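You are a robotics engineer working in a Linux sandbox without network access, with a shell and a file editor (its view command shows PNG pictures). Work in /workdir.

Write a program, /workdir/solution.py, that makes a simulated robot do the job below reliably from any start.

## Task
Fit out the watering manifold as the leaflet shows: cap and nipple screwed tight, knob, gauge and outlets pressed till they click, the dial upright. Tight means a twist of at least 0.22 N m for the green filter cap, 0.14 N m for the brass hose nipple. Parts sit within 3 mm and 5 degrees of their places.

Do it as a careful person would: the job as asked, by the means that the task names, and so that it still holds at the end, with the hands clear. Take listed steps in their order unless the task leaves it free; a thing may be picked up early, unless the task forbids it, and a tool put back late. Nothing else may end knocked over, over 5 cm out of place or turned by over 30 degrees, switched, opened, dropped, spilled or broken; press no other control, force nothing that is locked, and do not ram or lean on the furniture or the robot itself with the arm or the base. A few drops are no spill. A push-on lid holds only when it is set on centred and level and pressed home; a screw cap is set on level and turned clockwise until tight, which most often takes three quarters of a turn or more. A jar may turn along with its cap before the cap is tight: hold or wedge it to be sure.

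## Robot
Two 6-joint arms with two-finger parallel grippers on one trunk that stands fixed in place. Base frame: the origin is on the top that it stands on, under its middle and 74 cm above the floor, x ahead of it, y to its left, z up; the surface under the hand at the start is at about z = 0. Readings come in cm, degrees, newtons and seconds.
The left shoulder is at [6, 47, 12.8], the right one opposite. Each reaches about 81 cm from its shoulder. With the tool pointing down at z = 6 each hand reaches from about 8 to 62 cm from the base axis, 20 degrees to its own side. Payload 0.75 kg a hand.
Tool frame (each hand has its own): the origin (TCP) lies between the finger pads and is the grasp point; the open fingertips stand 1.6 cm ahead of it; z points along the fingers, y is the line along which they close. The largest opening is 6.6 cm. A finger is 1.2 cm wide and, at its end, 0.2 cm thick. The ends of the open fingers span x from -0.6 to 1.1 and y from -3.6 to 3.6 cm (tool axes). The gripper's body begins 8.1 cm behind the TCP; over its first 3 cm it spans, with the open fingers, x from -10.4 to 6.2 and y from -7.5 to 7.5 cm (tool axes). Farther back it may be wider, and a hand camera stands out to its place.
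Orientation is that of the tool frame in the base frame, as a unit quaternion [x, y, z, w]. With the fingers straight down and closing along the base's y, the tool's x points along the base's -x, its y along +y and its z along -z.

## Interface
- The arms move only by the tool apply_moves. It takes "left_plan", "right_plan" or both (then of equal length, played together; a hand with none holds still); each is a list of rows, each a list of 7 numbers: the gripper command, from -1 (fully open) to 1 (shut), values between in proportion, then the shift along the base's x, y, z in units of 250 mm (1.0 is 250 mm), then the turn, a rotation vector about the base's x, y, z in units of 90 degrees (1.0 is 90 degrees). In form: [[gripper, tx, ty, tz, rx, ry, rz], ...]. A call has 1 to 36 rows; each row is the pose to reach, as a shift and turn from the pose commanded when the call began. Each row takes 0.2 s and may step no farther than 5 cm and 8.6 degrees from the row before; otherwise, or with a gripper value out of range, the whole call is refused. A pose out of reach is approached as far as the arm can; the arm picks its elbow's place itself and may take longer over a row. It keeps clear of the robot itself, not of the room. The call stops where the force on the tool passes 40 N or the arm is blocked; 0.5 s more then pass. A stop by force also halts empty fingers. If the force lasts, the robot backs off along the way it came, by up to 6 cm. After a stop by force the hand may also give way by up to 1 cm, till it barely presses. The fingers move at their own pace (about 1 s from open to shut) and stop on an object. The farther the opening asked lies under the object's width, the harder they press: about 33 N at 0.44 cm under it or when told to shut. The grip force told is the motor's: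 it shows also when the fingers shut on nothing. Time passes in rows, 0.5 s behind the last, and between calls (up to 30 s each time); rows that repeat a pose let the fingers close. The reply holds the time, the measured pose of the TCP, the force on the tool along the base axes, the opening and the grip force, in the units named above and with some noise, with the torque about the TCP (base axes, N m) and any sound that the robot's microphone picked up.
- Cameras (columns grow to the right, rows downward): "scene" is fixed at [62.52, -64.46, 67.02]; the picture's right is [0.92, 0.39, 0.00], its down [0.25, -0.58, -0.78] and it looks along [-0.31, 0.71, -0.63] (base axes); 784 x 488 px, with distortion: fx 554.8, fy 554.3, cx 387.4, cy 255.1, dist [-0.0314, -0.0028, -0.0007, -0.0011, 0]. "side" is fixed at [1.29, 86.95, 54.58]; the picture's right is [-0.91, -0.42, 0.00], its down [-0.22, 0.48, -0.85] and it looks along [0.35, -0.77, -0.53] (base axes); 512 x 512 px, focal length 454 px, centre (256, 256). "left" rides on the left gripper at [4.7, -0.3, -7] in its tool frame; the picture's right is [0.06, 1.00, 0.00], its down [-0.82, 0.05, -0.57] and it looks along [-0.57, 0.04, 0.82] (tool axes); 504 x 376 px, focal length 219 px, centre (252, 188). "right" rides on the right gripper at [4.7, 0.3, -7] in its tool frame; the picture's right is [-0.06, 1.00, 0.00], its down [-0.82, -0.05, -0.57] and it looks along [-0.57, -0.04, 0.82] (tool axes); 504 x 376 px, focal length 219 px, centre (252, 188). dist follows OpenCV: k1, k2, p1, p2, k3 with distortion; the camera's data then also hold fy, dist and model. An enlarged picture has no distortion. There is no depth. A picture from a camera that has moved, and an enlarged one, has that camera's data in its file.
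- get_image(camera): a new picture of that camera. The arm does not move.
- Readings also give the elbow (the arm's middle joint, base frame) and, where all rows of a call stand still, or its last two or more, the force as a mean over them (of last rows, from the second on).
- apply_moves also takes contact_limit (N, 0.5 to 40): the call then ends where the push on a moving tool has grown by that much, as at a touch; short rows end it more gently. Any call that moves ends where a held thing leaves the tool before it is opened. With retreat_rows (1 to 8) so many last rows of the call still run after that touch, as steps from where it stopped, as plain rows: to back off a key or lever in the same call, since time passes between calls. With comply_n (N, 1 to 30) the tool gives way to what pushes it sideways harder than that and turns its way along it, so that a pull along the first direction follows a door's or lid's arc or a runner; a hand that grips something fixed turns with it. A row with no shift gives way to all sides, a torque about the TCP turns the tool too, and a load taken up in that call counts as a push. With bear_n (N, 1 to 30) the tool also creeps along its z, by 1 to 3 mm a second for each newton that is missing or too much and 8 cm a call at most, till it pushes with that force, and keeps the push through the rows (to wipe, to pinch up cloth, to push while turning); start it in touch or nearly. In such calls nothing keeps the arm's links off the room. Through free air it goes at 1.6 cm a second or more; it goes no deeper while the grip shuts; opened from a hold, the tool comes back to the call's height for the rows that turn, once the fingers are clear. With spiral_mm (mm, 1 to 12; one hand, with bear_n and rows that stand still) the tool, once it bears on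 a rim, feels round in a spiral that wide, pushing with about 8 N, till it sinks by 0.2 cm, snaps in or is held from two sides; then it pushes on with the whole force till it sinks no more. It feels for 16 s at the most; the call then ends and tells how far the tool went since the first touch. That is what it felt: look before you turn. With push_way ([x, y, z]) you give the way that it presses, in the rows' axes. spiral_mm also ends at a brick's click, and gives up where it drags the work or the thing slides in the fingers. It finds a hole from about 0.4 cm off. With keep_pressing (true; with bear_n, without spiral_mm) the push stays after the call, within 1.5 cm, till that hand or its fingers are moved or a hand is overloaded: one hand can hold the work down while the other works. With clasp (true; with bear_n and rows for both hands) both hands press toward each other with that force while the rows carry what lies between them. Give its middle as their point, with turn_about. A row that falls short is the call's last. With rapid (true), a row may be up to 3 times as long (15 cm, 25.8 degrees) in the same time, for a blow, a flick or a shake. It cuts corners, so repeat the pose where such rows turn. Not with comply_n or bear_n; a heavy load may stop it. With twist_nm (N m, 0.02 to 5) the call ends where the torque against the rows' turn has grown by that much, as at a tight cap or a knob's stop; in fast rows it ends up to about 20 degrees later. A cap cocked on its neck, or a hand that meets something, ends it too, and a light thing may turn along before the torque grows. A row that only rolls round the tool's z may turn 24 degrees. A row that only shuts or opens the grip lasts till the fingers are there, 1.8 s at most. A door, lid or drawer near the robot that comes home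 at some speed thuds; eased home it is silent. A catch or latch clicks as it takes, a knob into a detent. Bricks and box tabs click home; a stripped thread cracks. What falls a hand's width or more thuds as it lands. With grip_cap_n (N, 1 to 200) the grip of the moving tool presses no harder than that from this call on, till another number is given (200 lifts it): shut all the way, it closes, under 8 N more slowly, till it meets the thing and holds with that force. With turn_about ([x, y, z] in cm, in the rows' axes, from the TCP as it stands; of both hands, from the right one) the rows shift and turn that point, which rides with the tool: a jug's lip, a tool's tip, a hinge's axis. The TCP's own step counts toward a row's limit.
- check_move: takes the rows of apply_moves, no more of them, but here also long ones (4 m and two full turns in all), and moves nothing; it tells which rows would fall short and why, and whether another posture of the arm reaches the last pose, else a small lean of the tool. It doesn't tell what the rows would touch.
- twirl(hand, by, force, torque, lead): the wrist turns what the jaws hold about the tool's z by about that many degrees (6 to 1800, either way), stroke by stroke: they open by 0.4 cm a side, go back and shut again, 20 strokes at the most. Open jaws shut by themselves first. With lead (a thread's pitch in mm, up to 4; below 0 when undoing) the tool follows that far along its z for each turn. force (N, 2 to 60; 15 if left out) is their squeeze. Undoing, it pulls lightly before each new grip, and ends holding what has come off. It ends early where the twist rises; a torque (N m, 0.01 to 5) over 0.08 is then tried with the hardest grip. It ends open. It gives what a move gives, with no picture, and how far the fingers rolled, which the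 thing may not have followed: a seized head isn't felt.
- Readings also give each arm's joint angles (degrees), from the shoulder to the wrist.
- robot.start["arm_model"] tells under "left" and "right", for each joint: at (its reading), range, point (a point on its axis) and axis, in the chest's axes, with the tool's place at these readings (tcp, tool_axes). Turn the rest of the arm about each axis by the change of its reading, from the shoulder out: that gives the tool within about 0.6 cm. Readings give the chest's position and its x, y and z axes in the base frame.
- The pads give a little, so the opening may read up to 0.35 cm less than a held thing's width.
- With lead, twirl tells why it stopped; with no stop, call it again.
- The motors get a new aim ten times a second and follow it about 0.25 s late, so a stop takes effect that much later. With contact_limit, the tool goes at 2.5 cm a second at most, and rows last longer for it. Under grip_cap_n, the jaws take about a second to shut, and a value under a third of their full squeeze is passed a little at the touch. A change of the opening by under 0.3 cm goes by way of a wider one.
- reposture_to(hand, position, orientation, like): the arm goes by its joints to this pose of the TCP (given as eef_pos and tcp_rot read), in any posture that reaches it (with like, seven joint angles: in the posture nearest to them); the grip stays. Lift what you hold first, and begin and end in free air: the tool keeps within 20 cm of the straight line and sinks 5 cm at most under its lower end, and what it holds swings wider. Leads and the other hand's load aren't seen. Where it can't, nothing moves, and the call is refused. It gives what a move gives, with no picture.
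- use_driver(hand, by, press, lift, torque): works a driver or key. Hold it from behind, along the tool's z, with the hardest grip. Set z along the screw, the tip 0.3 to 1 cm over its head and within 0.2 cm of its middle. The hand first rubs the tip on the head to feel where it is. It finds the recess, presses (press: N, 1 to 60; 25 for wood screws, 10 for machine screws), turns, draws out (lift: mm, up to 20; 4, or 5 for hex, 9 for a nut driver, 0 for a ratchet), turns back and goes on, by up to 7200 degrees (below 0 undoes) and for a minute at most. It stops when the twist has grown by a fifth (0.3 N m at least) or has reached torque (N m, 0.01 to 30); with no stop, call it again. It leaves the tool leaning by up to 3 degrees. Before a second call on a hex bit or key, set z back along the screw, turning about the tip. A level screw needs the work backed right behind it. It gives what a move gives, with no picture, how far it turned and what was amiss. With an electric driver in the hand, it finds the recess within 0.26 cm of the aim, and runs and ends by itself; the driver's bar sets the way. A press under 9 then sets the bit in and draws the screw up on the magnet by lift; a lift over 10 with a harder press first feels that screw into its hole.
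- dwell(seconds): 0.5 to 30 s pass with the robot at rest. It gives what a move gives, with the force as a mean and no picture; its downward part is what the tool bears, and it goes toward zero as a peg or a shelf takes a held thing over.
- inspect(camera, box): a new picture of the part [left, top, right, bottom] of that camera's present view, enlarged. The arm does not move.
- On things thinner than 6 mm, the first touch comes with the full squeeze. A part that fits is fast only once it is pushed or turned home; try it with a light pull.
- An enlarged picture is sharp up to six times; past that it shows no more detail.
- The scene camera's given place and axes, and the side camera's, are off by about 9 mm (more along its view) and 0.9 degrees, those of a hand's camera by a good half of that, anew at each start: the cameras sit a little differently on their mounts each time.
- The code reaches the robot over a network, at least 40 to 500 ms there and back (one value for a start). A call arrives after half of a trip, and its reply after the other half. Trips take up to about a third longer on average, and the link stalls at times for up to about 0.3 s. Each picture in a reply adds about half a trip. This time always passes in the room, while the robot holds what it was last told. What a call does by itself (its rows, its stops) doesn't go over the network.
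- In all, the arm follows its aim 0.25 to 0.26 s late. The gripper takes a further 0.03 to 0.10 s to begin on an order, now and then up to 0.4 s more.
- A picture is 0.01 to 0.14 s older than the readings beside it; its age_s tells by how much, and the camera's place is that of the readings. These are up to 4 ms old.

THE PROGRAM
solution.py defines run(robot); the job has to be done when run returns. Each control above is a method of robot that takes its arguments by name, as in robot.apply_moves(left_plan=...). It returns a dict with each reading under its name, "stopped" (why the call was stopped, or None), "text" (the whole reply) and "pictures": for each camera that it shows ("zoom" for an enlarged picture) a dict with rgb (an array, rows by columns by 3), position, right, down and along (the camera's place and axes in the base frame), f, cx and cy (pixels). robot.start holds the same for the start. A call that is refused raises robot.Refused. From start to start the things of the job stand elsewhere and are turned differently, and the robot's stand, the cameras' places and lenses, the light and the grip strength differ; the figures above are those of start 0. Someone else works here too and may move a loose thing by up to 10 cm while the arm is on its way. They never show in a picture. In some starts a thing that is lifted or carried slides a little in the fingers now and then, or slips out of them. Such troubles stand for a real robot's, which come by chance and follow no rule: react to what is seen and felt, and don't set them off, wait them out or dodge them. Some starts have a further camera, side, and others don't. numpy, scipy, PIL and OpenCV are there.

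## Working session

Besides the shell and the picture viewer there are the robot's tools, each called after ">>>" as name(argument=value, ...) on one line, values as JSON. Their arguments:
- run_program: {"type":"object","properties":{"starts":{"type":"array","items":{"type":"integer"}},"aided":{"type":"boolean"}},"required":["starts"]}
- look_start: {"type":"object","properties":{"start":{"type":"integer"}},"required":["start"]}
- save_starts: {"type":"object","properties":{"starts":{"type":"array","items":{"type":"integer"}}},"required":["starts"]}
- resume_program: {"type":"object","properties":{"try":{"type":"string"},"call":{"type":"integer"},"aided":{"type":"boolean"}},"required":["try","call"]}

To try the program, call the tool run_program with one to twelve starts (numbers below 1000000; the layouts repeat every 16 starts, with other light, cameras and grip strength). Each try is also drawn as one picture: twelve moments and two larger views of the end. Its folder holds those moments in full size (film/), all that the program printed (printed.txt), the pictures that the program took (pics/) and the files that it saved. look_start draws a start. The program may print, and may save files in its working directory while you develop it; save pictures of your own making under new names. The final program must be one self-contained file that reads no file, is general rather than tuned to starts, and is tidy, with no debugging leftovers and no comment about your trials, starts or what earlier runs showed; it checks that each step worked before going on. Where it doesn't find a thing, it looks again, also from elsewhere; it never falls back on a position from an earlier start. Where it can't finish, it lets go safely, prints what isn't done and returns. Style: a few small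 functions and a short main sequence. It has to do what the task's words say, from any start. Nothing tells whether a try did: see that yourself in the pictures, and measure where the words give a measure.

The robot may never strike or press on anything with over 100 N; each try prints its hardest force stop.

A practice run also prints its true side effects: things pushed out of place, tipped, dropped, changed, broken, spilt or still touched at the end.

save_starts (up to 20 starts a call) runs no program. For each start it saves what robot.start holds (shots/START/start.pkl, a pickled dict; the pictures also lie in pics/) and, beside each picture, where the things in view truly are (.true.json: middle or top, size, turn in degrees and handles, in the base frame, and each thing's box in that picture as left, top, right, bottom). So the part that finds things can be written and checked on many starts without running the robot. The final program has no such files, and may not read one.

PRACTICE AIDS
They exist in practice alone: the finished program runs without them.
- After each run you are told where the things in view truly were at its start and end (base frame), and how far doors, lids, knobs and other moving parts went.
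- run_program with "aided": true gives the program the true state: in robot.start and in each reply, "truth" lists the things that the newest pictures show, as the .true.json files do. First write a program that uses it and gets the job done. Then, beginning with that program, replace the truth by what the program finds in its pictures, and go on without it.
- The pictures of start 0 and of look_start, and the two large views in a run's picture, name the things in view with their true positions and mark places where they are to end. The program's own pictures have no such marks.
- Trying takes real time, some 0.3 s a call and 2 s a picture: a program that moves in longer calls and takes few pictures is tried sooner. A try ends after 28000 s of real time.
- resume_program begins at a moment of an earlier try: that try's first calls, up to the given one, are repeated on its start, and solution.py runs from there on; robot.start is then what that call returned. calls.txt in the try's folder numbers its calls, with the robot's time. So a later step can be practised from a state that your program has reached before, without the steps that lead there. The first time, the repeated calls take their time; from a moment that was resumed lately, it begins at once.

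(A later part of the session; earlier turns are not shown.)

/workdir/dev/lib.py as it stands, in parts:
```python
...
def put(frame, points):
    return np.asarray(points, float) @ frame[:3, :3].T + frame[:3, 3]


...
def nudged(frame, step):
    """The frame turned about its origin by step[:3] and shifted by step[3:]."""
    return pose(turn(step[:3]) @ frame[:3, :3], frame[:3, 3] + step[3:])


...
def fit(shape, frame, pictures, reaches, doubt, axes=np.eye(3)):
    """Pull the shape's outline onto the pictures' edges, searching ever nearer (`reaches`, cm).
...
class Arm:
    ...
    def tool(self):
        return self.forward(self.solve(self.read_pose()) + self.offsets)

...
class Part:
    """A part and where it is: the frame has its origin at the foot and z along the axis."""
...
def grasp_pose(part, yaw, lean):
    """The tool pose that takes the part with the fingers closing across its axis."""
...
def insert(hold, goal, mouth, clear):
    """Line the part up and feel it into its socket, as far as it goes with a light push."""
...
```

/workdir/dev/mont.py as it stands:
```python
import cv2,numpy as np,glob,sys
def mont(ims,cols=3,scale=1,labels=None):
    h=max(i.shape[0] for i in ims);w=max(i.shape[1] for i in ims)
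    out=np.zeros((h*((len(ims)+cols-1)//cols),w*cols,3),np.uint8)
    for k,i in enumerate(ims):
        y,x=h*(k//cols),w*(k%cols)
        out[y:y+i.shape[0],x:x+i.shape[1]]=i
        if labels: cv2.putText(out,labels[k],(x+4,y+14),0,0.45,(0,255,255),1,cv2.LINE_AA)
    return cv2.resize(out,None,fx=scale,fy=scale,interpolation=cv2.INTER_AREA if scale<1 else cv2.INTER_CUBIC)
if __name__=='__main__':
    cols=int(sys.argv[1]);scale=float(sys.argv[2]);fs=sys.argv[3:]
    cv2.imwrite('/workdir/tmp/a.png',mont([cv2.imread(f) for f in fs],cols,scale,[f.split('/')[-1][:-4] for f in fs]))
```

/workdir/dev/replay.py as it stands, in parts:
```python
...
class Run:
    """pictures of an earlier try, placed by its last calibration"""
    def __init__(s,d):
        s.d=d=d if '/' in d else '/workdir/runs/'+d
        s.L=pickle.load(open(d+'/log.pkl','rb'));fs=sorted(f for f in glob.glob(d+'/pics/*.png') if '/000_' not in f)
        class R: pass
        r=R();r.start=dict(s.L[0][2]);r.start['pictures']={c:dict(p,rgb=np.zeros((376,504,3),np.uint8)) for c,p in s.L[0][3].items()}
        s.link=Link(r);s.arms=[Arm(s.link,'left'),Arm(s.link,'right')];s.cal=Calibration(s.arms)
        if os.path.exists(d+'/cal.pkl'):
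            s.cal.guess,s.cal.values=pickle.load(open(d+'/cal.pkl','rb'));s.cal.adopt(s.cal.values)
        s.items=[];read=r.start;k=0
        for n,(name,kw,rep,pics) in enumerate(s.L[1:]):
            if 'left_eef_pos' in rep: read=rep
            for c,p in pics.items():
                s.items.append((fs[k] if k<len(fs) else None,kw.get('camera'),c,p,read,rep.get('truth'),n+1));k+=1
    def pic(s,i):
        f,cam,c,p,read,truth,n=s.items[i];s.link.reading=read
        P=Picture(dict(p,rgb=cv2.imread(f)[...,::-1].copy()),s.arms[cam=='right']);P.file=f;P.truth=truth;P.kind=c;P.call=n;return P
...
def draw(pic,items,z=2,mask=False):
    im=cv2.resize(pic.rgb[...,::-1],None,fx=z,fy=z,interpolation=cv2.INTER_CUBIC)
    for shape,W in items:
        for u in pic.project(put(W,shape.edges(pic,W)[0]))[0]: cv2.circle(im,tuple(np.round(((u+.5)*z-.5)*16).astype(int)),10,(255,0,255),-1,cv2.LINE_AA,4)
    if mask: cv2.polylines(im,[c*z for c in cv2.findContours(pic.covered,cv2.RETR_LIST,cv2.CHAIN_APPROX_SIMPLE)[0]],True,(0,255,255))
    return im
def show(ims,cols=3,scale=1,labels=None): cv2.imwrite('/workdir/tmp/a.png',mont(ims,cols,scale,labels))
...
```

```bash
cd /workdir/runs; grep -n -v "found" 020_start2/say.txt | sed -n '50,215p' | cut -c1-170
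```

```text
64:   held 0.78 0.76  [ 0.04  0.04 -0.  ] [ 0. -0.  0.] w 4.54 T[36.5, 15.4] tilt 0 yaw 9.0 z[9.5, 13.5]
65:   manifold 0.67 [-0.03 -0.08  0.08]
66:  miss [0.16 0.02 0.01] [-0.05 -0.05 -0.07]
67:  bear4 0.45 0 T[36.5, 15.4] tilt 0 yaw 9.0 z[6.3, 10.3]
68:  in 0.45 0 T[36.5, 15.4] tilt 0 yaw 9.0 z[6.3, 10.3]
69:  twirl 612.0 5 [] [36.56 15.36  9.49] T[36.5, 15.4] tilt 0 yaw 117.0 z[6.0, 10.0]
70:  twirl 236.0 4 [] [36.76 15.3   8.42] T[36.5, 15.4] tilt 0 yaw -116.0 z[5.8, 9.8]
71:  twirl 253.0 4 [] [36.77 15.36  8.94] T[36.5, 15.4] tilt 0 yaw 5.0 z[5.7, 9.7]
72:  twirl 7.0 2 ['stopped: the twist at the wrist rose to the torque asked for'] [36.93 15.11  9.59] T[36.5, 15.4] tilt 0 yaw 0.0 z[5.7, 9.7]
73:   manifold 0.71 [-0.05  0.01  0.05]
74:  seated? share 0.79 [-0.01 -0.01 -0.12] T[36.5, 15.4] tilt 0 yaw 0.0 z[5.7, 9.7]
75:
76:== nipple call 168 t 580.2
77: study nipple left share 0.81 [40.27 28.83  1.24] axis [0.2  0.85 0.49] T[40.8, 30.4] tilt 61 yaw -29.0 z[-0.5, 5.0]
78: plan direct inf relay inf 0
80:
81:== nipple call 174 t 622.8
82: study nipple left share 0.69 [40.29 28.79  1.31] axis [0.2  0.85 0.48] T[40.8, 30.4] tilt 61 yaw -29.0 z[-0.5, 5.0]
83: plan direct inf relay inf 0
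85:
86:== nipple call 180 t 636.5
87: study nipple left share 0.74 [40.22 28.79  1.27] axis [0.21 0.84 0.5 ] T[40.8, 30.4] tilt 61 yaw -29.0 z[-0.5, 5.0]
88: plan direct inf relay inf 0
90:
91:== nipple call 186 t 652.7
92: study nipple left share 0.67 [40.24 28.81  1.31] axis [0.21 0.85 0.48] T[40.8, 30.4] tilt 61 yaw -29.0 z[-0.5, 5.0]
93: plan direct inf relay inf 0
95:
96:== nipple call 192 t 689.0
97: study nipple left share 0.73 [40.24 28.8   1.29] axis [0.21 0.84 0.49] T[40.8, 30.4] tilt 61 yaw -29.0 z[-0.5, 5.0]
98: plan direct inf relay inf 0
100:
101:== nipple call 198 t 706.4
102: study nipple left share 0.69 [40.31 28.86  1.24] axis [0.2  0.85 0.49] T[40.8, 30.4] tilt 61 yaw -29.0 z[-0.5, 5.0]
103: plan direct inf relay inf 0
105:
106:== nipple call 204 t 745.0
107: study nipple left share 0.74 [40.32 28.82  1.27] axis [0.2  0.85 0.49] T[40.8, 30.4] tilt 61 yaw -29.0 z[-0.5, 5.0]
108: plan direct inf relay inf 0
110:
111:== nipple call 210 t 758.9
112: study nipple left share 0.73 [40.27 28.79  1.27] axis [0.21 0.84 0.49] T[40.8, 30.4] tilt 61 yaw -29.0 z[-0.5, 5.0]
113: plan direct inf relay inf 0
115:
116:== nipple call 216 t 771.3
117: study nipple left share 0.79 [40.24 28.79  1.28] axis [0.2  0.85 0.49] T[40.8, 30.4] tilt 61 yaw -29.0 z[-0.5, 5.0]
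118: plan direct inf relay inf 0
120:
121:== nipple call 222 t 783.8
122: study nipple left share 0.72 [40.29 28.87  1.21] axis [0.21 0.84 0.5 ] T[40.8, 30.4] tilt 61 yaw -29.0 z[-0.5, 5.0]
123: plan direct inf relay inf 0
125:
126:== knob call 228 t 797.9
127: study knob left share 0.61 [58.46 44.26  0.15] axis [ 0.01 -0.02  1.  ] T[58.8, 43.9] tilt 0 yaw -81.0 z[0.0, 3.3]
128: pick left [ 0. 10.] share 0.64 [ 0.13 -0.07 -0.04] call 235 t 842.3
129:  at [-0.11  0.03 -0.1 ]
130:  width 2.83 T[58.8, 43.9] tilt 0 yaw -81.0 z[0.0, 3.3]
131:   held 0.75 0.80  [-0.13 -0.21  0.06] [-0.08  0.02 -0.02] w 2.83 T[37.0, 21.4] tilt 3 yaw -156.0 z[10.7, 14.2]
132:   held 0.76 0.78  [-0.14 -0.31 -0.  ] [-0.01 -0.   -0.03] w 2.83 T[36.4, 21.5] tilt 0 yaw -156.0 z[7.0, 10.3]
133:   manifold 0.66 [-0.08  0.08  0.06]
134:  miss [-0.26  0.21  0.2 ] [-0.04  0.04 -0.96]
135:   held 0.78 0.83  [-0.11 -0.36 -0.08] [-0.02  0.01  0.01] w 2.83 T[36.4, 21.5] tilt 0 yaw -156.0 z[6.1, 9.4]
136:   manifold 0.63 [-0.07  0.1   0.08]
137:  miss [ 0.36  0.15 -0.36] [-0.04  0.07 -0.02]
138:  bear4 0.83 0 T[36.5, 21.4] tilt 1 yaw -155.0 z[5.2, 8.5]
139:  in 0.83 0 T[36.5, 21.4] tilt 1 yaw -155.0 z[5.2, 8.5]
140:  press 8 -0.13 1 T[36.5, 21.2] tilt 1 yaw -156.0 z[4.2, 7.5]
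141:   manifold 0.67 [-0.08  0.08  0.07]
142:  seated? share 0.63 [-0.05  0.11  0.08] T[36.5, 21.2] tilt 0 yaw -156.0 z[4.2, 7.5]
143:
144:== gauge call 255 t 872.6
145: study gauge left share 0.80 [44.92 13.83 -0.09] axis [-0.  0.  1.] T[44.9, 13.7] tilt 0 yaw 19.0 z[0.0, 3.9]
146:dial 1.9859354573113994 110.17671091108876
147: pick left [30.  0.] share 0.88 [ 0.04 -0.02  0.09] call 262 t 895.1
148:  at [ 0.05 -0.01  0.03]
149:  width 3.79 T[45.0, 13.6] tilt 0 yaw 19.0 z[0.0, 3.9]
150:   held 0.68 0.68  [-0.34  0.72 -0.07] [-0.1   0.06  0.23] w 3.79 T[36.8, 9.4] tilt 4 yaw -91.0 z[8.7, 12.9]
151:dial 2.0045844713883967 0.04884067496525546
152:   held 0.61 0.64  [-0.09  0.51 -0.01] [-0.11  0.03  0.13] w 3.79 T[36.3, 9.5] tilt 1 yaw -91.0 z[7.5, 11.4]
153:dial 2.057046921780828 0.1726005606884229
154:   manifold 0.63 [-0.03  0.04 -0.  ]
155:  miss [-0.67  0.31 -0.05] [ 0.05  0.27 -1.32]
156:   held 0.71 0.71 SLID [ -1.27 -13.92  -2.25] [-1.17  0.1   0.55] w 3.79 T[36.3, 9.8] tilt 2 yaw -91.0 z[6.4, 10.4]
157:dial 2.1932112383074975 -4.397854140460019
158:   manifold 0.62 [-0.02  0.05  0.02]
159:  miss [13.61  4.47  1.69] [-0.29  1.13  0.29]
160:   held 0.61 0.68  [-0.17 -0.57 -0.03] [-0.02  0.06 -0.06] w 3.79 T[36.2, 10.3] tilt 12 yaw -89.0 z[6.6, 11.5]
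161:dial 2.1800457194086564 -0.1299318175525812
162:   manifold 0.61 [-0.06  0.08  0.05]
163:  miss [ 0.59  0.11 -0.01] [-0.11  0.05 -0.07]
164:   held 0.58 0.63  [-0.25 -0.12 -0.07] [ 0.02  0.04 -0.07] w 3.79 T[36.1, 10.3] tilt 13 yaw -89.0 z[6.4, 11.4]
165:dial 2.165049932015003 0.18067237418397752
166:   manifold 0.63 [-0.04  0.06  0.03]
167:  miss [-0.05  0.35 -0.29] [-0.06 -0.04 -0.07]
168:  bear4 0.11 1 T[36.1, 10.3] tilt 13 yaw -89.0 z[4.8, 9.7]
169:  in 0.11 1 T[36.1, 10.3] tilt 13 yaw -89.0 z[4.8, 9.7]
170:  press 8 -0.85 1 T[36.3, 10.5] tilt 13 yaw -89.0 z[3.8, 8.8]
171:  press 11 -0.85 1 T[36.3, 10.5] tilt 13 yaw -89.0 z[3.8, 8.8]
172:  press 15 -0.86 1 T[36.4, 10.5] tilt 13 yaw -89.0 z[3.8, 8.8]
173:  press 20 -0.85 1 T[36.4, 10.5] tilt 13 yaw -89.0 z[3.8, 8.7]
174:  press 25 -0.90 1 T[36.5, 10.5] tilt 15 yaw -89.0 z[3.8, 8.8]
175:   manifold 0.60 [-0.05  0.04  0.01]
176:  seated? share 0.26 [ 0.03 -0.06  0.17] T[36.4, 10.9] tilt 6 yaw -88.0 z[3.9, 8.3]
177:TROUBLE the gauge is not on its seat call 294
178:
179:== gauge call 296 t 953.4
180: study gauge left share 0.88 [36.35 10.85  4.11] axis [-0.    0.1   0.99] T[36.4, 10.9] tilt 6 yaw -88.0 z[3.9, 8.3]
181:dial 1.9772058021000627 4.8969662903433075
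182: pick left [90. 10.] share 0.69 [ 0.07  0.34 -0.04] call 303 t 972.8
183:  at [ 0.11 -0.   -0.02]
184:  width 3.84 T[36.5, 10.9] tilt 6 yaw -88.0 z[3.9, 8.3]
185:   held 0.48 0.50 SLID [-3.26  3.88  3.18] [-1.    0.38  0.41] w 3.84 T[36.7, 8.9] tilt 31 yaw -93.0 z[9.2, 14.6]
186:dial 1.316622206295 75.97437201172387
187:TROUBLE the dial could not be read call 312
188:   held 0.39 0.40 SLID [0.82 2.08 1.93] [-0.63 -0.26 -0.76] w 3.84 T[16.4, 6.2] tilt 31 yaw -178.0 z[3.3, 8.7]
189:   STOP stopped in row 13 (left hand): the force on the tool changed by as much as was asked; the commanded pose now lies on the row's line, as far along as the tool 
190:
191:== gauge call 320 t 1006.0
202: study gauge right share 0.49 [38.47 -0.64  6.97] axis [-0.7   0.01 -0.71] T[16.0, 7.4] tilt 51 yaw 148.0 z[-1.7, 4.6]
203:TROUBLE the gauge was not where it had been seen call 363
204:
205:== gauge call 365 t 1119.0
216: study gauge right share 0.52 [57.26 -4.95  2.68] axis [-1.   -0.01  0.03] T[16.0, 7.4] tilt 51 yaw 148.0 z[-1.7, 4.6]
217:TROUBLE the gauge was not where it had been seen call 409
218:
219:== gauge call 411 t 1241.9
230: study gauge left share 0.44 [54.23  1.04  3.06] axis [ 0.45 -0.    0.89] T[16.0, 7.4] tilt 51 yaw 148.0 z[-1.7, 4.6]
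231:TROUBLE the gauge was not where it had been seen call 454
232:
233:== gauge call 456 t 1362.1
244: study gauge left share 0.42 [35.95  1.18  1.89] axis [-0.63 -0.56  0.54] T[16.0, 7.4] tilt 51 yaw 148.0 z[-1.7, 4.6]
245:TROUBLE the gauge was not where it had been seen call 500
246:
247:== gauge call 502 t 1481.9
258: study gauge left share 0.43 [35.48  7.6   2.59] axis [-0.66 -0.72 -0.2 ] T[16.0, 7.4] tilt 51 yaw 148.0 z[-1.7, 4.6]
259:TROUBLE the gauge was not where it had been seen call 546
260:
261:== gauge call 548 t 1599.6
272: study gauge right share 0.43 [34.57 -3.74  1.61] axis [0.07 0.49 0.87] T[16.0, 7.4] tilt 51 yaw 148.0 z[-1.7, 4.6]
273:TROUBLE the gauge was not where it had been seen call 591
274:
275:== gauge call 593 t 1713.9
286: study gauge right share 0.51 [56.93 -3.79  6.34] axis [-0.85 -0.   -0.52] T[16.0, 7.4] tilt 51 yaw 148.0 z[-1.7, 4.6]
287:TROUBLE the gauge was not where it had been seen call 637
288:
289:== gauge call 639 t 1829.5
300: study gauge left share 0.48 [34.88  7.5   0.23] axis [-1.   -0.01  0.03] T[16.0, 7.4] tilt 51 yaw 148.0 z[-1.7, 4.6]
301:TROUBLE the gauge was not where it had been seen call 682
302:
303:== plug call 684 t 1944.0
314: study plug right share 0.82 [24.59 -6.97 -0.02] axis [ 0.   -0.01  1.  ] T[24.6, -7.2] tilt 0 yaw 123.0 z[0.0, 3.0]
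315: pick left [330.  10.] share 0.99 [ 0.06 -0.27 -0.16] call 731 t 2037.7
316:  at [-0.05 -0.01 -0.05]
317:  width 1.44 T[24.6, -7.2] tilt 1 yaw 123.0 z[0.0, 3.0]
318:   held 0.81 0.35  [-0.13 -0.45  0.09] [-0.13  0.02  0.07] w 1.44 T[39.9, 0.2] tilt 1 yaw 138.0 z[8.6, 11.7]
319:   held 0.77 0.43  [-0.15 -0.25  0.  ] [-0.03  0.01  0.02] w 1.44 T[39.0, 0.4] tilt 1 yaw 139.0 z[7.1, 10.1]
320:   manifold 0.65 [ 0.05  0.   -0.02]
321:  miss [ 0.12  0.43 -0.09] [ 0.41  0.2  -1.04]
322:   held 0.77 0.83  [-0.13 -0.22 -0.05] [ 0.    0.   -0.02] w 1.44 T[39.4, 0.6] tilt 1 yaw 139.0 z[6.1, 9.1]
323:   manifold 0.67 [ 0.06  0.03 -0.02]
324:  miss [-0.25  0.04 -0.1 ] [ 0.02  0.05 -0.13]
325:  bear4 -0.01 1 T[39.5, 0.7] tilt 1 yaw 139.0 z[4.3, 7.3]
326:  in -0.01 1 T[39.5, 0.7] tilt 1 yaw 139.0 z[4.3, 7.3]
327:  press 8 -0.11 2 T[39.5, 0.6] tilt 1 yaw 139.0 z[4.2, 7.2]
328:   manifold 0.66 [ 0.04  0.02 -0.03]
329:  seated? share 0.99 [ 0.08  0.05 -0.06] T[39.5, 0.6] tilt 0 yaw 139.0 z[4.2, 7.2]
```

```bash
cd /workdir/dev; cat > y2.py <<'E'
from replay import *
import sys
R=Run('020_start2'); R2=Run('020_start13')
def truthframe(P,kind,near):
    T=[t for t in P.truth if t['name'].endswith(kind)]
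    return min(T,key=lambda t:norm(np.array(t['centre'][:2])-near[:2]))
ims=[];lab=[]
for RR,lo,hi in ((R,262,282),(R2,770,790)):
  for i,t in enumerate(RR.items):
    if lo<=t[-1]<=hi and t[2]=='zoom':
        P=RR.pic(i); ims.append(P.rgb[...,::-1].copy()); lab.append(str(P.call))
print(lab)
show(ims[:9],3,1,lab[:9])
E
grep -n "== gauge" ../runs/020_start13/say.txt; python3 y2.py
```

```text
386:== gauge call 906 t 2360.4
403:== gauge call 932 t 2412.0
['267', '269', '272', '277', '281', '777', '779', '782']
```

```bash
cd /workdir/dev; sed -i 's/(R2,770,790)/(R2,912,926)/' y2.py; python3 y2.py
```

```text
['267', '269', '272', '277', '281', '912', '918', '920', '922', '925']
```

View /workdir/tmp/a.png

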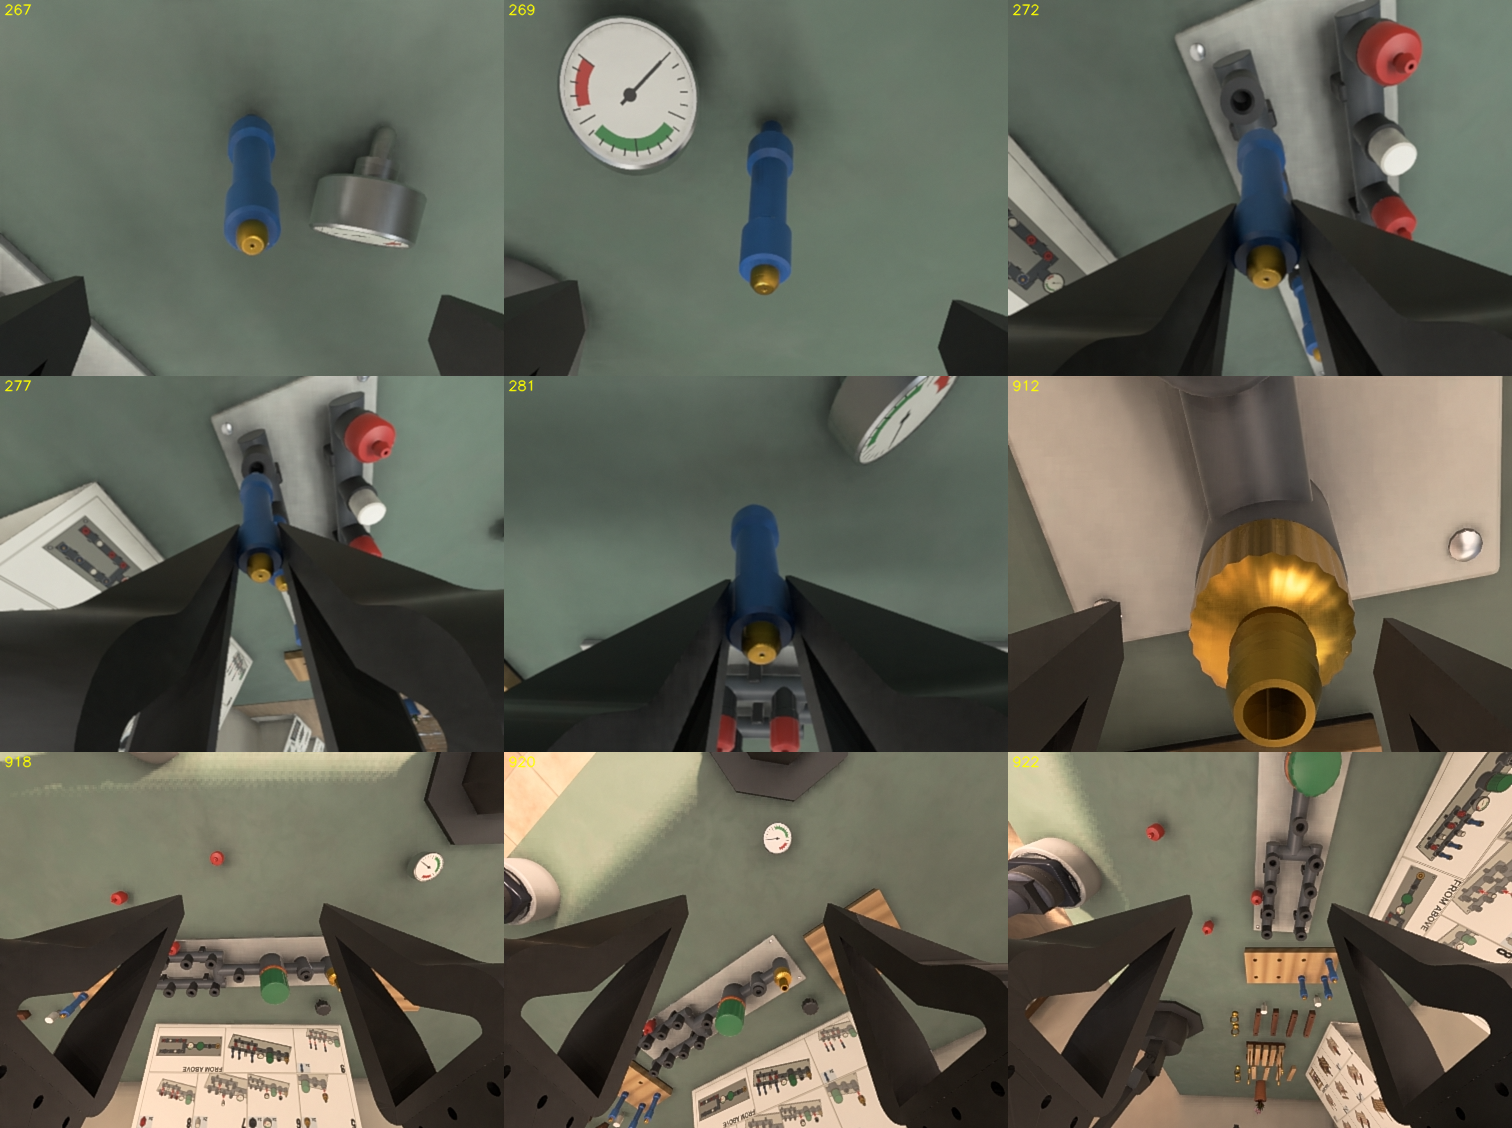

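```bash
cd /workdir/runs; ls 020_start2/pics/*.png | wc -l; ls 020_start2/pics | head -8; ls 020_start2/pics | tail -4; ls 020_start13/pics/*.png | wc -l;  ls 020_start13/pics | head -8;  python3 - <<'E'
import sys; sys.path.insert(0,'/workdir/dev')
from replay import *
for d in('020_start2','020_start13'):
    R=Run(d); print(len(R.items)); n=sorted(int(os.path.basename(f).split('_')[0]) for f in glob.glob(R.d+'/pics/*.png')); print(n[:8],n[-3:], [ (a,b) for a,b in zip(n,n[1:]) if b-a>1][:10])
E
du -sh /workdir/runs; df -h /workdir | tail -1
```

```text
507
000_left.json
000_left.png
000_right.json
000_right.png
000_scene.json
000_scene.png
000_side.json
000_side.png
998_left.json
998_left.png
999_zoom.json
999_zoom.png
484
000_left.json
000_left.png
000_right.json
000_right.png
000_scene.json
000_scene.png
000_side.json
000_side.png
503
[0, 0, 0, 0, 5, 7, 8, 11] [1468, 1470, 1472] [(0, 5), (5, 7), (8, 11), (11, 13), (13, 16), (16, 18), (18, 21), (21, 26), (26, 28), (29, 32)]
480
[0, 0, 0, 0, 5, 7, 8, 11] [1354, 1359, 1360] [(0, 5), (5, 7), (8, 11), (11, 13), (13, 16), (16, 18), (18, 21), (21, 26), (26, 28), (29, 32)]
1014M	/workdir/runs
/dev/vda        252G  2.9G   79G   4% /
```

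```bash
cd /workdir/dev; sed -i "s#fs=sorted(f for f in glob.glob(d+'/pics/\*.png') if '/000_' not in f)#fs=sorted((f for f in glob.glob(d+'/pics/*.png') if '/000_' not in f),key=lambda f:int(os.path.basename(f).split('_')[0]))#" replay.py; python3 y2.py
```

```text
['267', '269', '272', '277', '281', '912', '918', '920', '922', '925']
```

View /workdir/tmp/a.png

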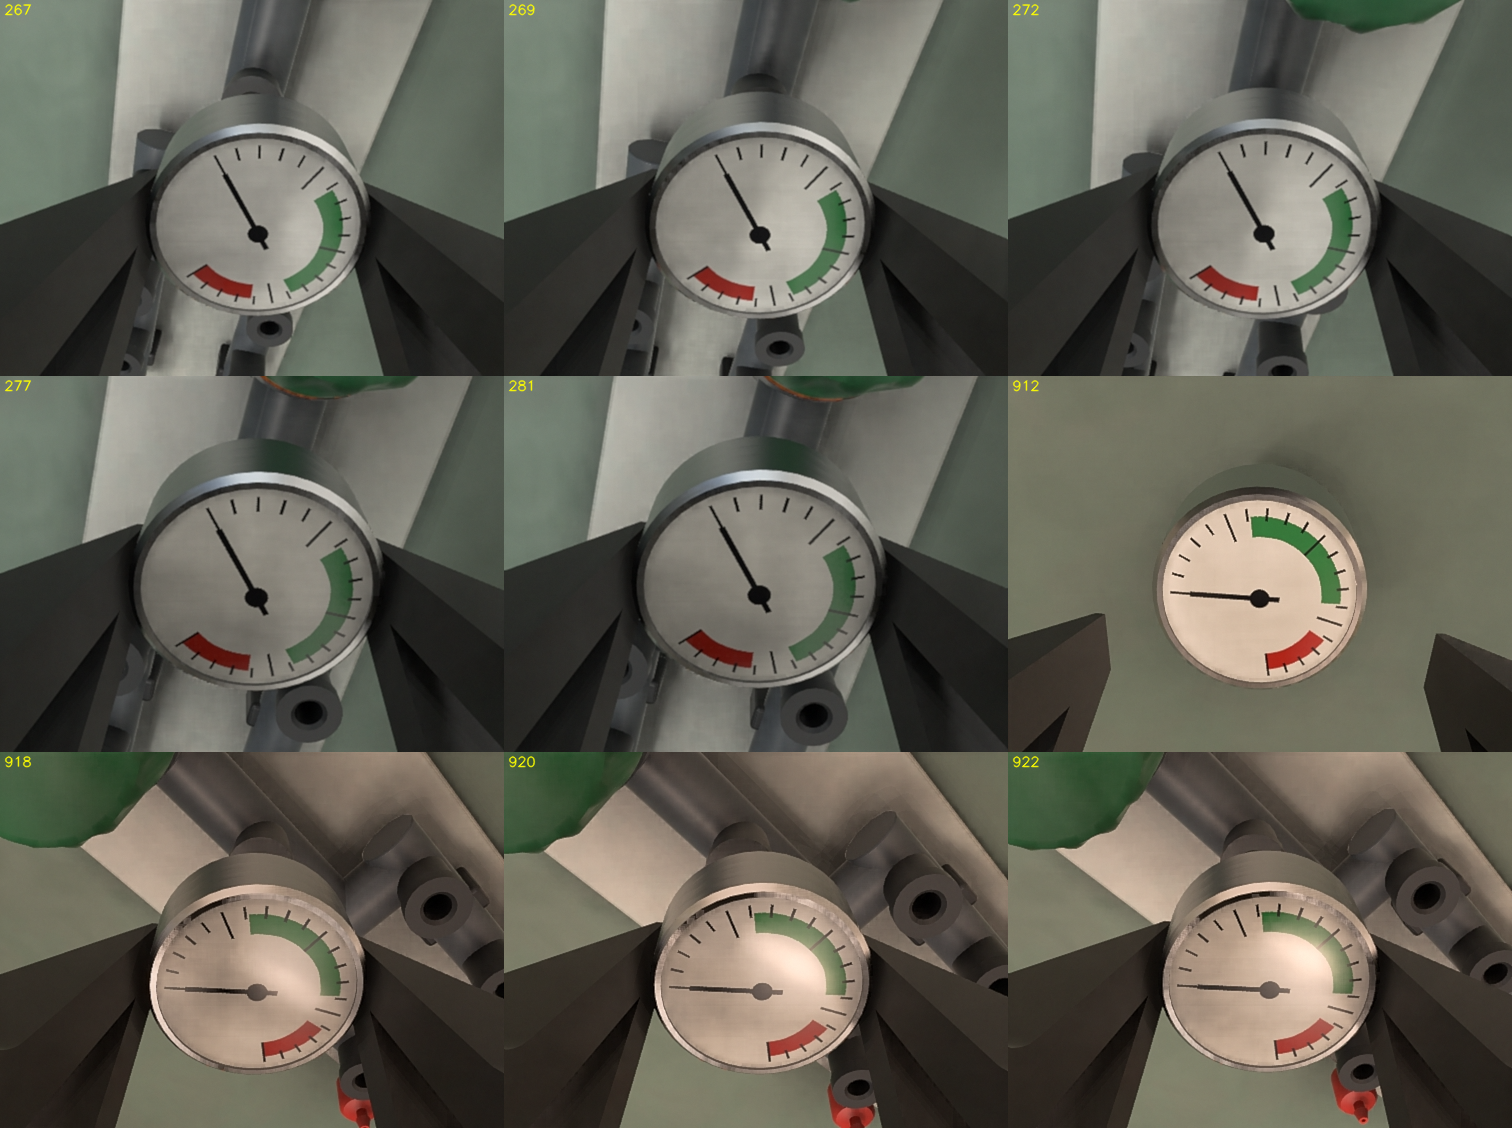

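```bash
cd /workdir/dev; cat > y3.py <<'E'
from replay import *
R=Run('020_start2'); R2=Run('020_start13')
part=Part('gauge',np.eye(4)); held=inv(grasp_pose(part,0,0))
rnd=np.random.default_rng(0); ims=[]
for RR,calls in ((R,(267,269,272)),(R2,(918,920,922))):
  for i,t in enumerate(RR.items):
    if t[-1] in calls:
        P=RR.pic(i); ax=P.tool[:3,:3]; res=[]
        for k in range(60):
            f0=P.tool@nudged(held,rnd.normal(size=6)*(.03,.05,0,.15,.1,.15))
            f,s,_=fit(part.shape,f0,[P],(.3,.2,.1,.05,.05),(.1,.1,.1,.5,.5,.5),ax)
            h=inv(P.tool)@f; res.append((s,h))
        res.sort(key=lambda e:-e[0])
        print(P.call)
        for s,h in res[:40:6]: print('  %.2f'%s,np.degrees(h[:2,2]),put(h,3*Z)-put(held,3*Z),h[:3,3]-held[:3,3])
        ims.append(draw(P,[(part.shape,P.tool@res[0][1])],1.0*2)[100:700,200:850])
show(ims,3,.8)
E
python3 y3.py
```

```text
267
  0.96 [-0.52 -0.3 ] [0.05 0.02 0.12] [0.08 0.03 0.12]
  0.85 [1.6  1.73] [-0.01 -0.03  0.15] [-0.1  -0.12  0.15]
  0.78 [0.26 3.43] [0.08 0.06 0.01] [ 0.06 -0.12 -0.  ]
  0.72 [-0.95 -0.01] [-0.05  0.03  0.12] [-0.    0.03  0.12]
  0.68 [-1.01 -3.47] [-0.09 -0.08  0.2 ] [-0.03  0.1   0.19]
  0.64 [-1.82  1.4 ] [-0.1   0.15  0.28] [-0.01  0.08  0.28]
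  0.60 [-2.29 -1.65] [-0.09 -0.05  0.05] [0.03 0.04 0.05]
269
  0.94 [ 0.14 -0.3 ] [0.08 0.02 0.  ] [0.07 0.03 0.  ]
  0.84 [-1.25  2.02] [0.06 0.04 0.  ] [ 0.13 -0.06  0.  ]
  0.82 [-1.59  1.9 ] [ 0.06  0.04 -0.01] [ 0.15 -0.06 -0.01]
  0.75 [0.86 1.87] [-0.15 -0.02  0.27] [-0.19 -0.11  0.27]
  0.66 [-4.51  1.1 ] [-0.03  0.08  0.05] [0.2  0.02 0.04]
  0.63 [ 0.42 -3.78] [ 0.04 -0.09  0.1 ] [0.02 0.1  0.09]
  0.59 [-1.75 -2.03] [ 0.02 -0.19 -0.  ] [ 0.11 -0.08 -0.01]
272
  0.96 [ 0.19 -0.39] [0.07 0.02 0.01] [0.06 0.04 0.01]
  0.96 [ 0.2  -0.43] [0.07 0.02 0.01] [0.06 0.04 0.01]
  0.82 [ 1.93 -3.17] [ 0.09 -0.01  0.01] [-0.02  0.16  0.  ]
  0.77 [-1.16 -0.97] [-0.07  0.03  0.13] [-0.    0.08  0.13]
  0.70 [ 2.19 -3.15] [-0.03 -0.08  0.18] [-0.14  0.09  0.18]
  0.63 [ 0.66 -2.46] [-0.13  0.08  0.12] [-0.16  0.21  0.12]
  0.59 [-2.53  0.7 ] [-0.07  0.11  0.03] [0.07 0.07 0.02]
918
  1.00 [-0.01  2.21] [ 0.04  0.02 -0.12] [ 0.04 -0.09 -0.12]
  0.89 [-2.5  -0.28] [ 0.   -0.   -0.01] [ 0.13  0.01 -0.02]
  0.86 [-3.21  2.39] [ 0.02  0.03 -0.12] [ 0.19 -0.1  -0.13]
  0.84 [-5.86 -1.99] [-0.01 -0.02 -0.13] [ 0.3   0.08 -0.15]
  0.80 [-6.36 -1.98] [-0.03 -0.02  0.05] [0.3  0.08 0.03]
  0.75 [-4.56 -3.92] [-0.08 -0.08  0.05] [0.16 0.13 0.03]
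  0.70 [-7.45 -0.08] [-0.08  0.07 -0.11] [ 0.31  0.07 -0.14]
920
  0.98 [-0.04  2.26] [ 0.04  0.02 -0.12] [ 0.05 -0.09 -0.12]
  0.92 [-0.33  1.99] [ 0.04  0.02 -0.12] [ 0.06 -0.08 -0.12]
  0.85 [-2.1   3.99] [ 0.04  0.04 -0.14] [ 0.15 -0.17 -0.15]
  0.82 [-2.71  2.63] [ 0.02  0.03 -0.12] [ 0.16 -0.11 -0.13]
  0.79 [ 3.87 -3.34] [ 0.02 -0.06  0.06] [-0.18  0.12  0.05]
  0.76 [ 1.68 -0.79] [-0.02 -0.04  0.16] [-0.11 -0.    0.15]
  0.73 [-7.83 -0.87] [-0.38  0.03  0.23] [0.03 0.08 0.2 ]
922
  0.98 [0.01 2.1 ] [ 0.04  0.03 -0.12] [ 0.04 -0.08 -0.12]
  0.94 [0.02 0.81] [ 0.02  0.06 -0.05] [ 0.02  0.02 -0.05]
  0.86 [-1.08 -1.52] [ 0.   -0.04 -0.01] [ 0.06  0.04 -0.01]
  0.83 [1.08 0.39] [ 0.02 -0.01  0.02] [-0.04 -0.03  0.02]
  0.80 [ 0.4  -1.53] [-0.02 -0.05  0.04] [-0.04  0.03  0.04]
  0.76 [ 1.34 -0.92] [-0.01 -0.04  0.14] [-0.08  0.01  0.13]
  0.73 [2.42 0.54] [-0.03 -0.03  0.16] [-0.15 -0.06  0.16]
```

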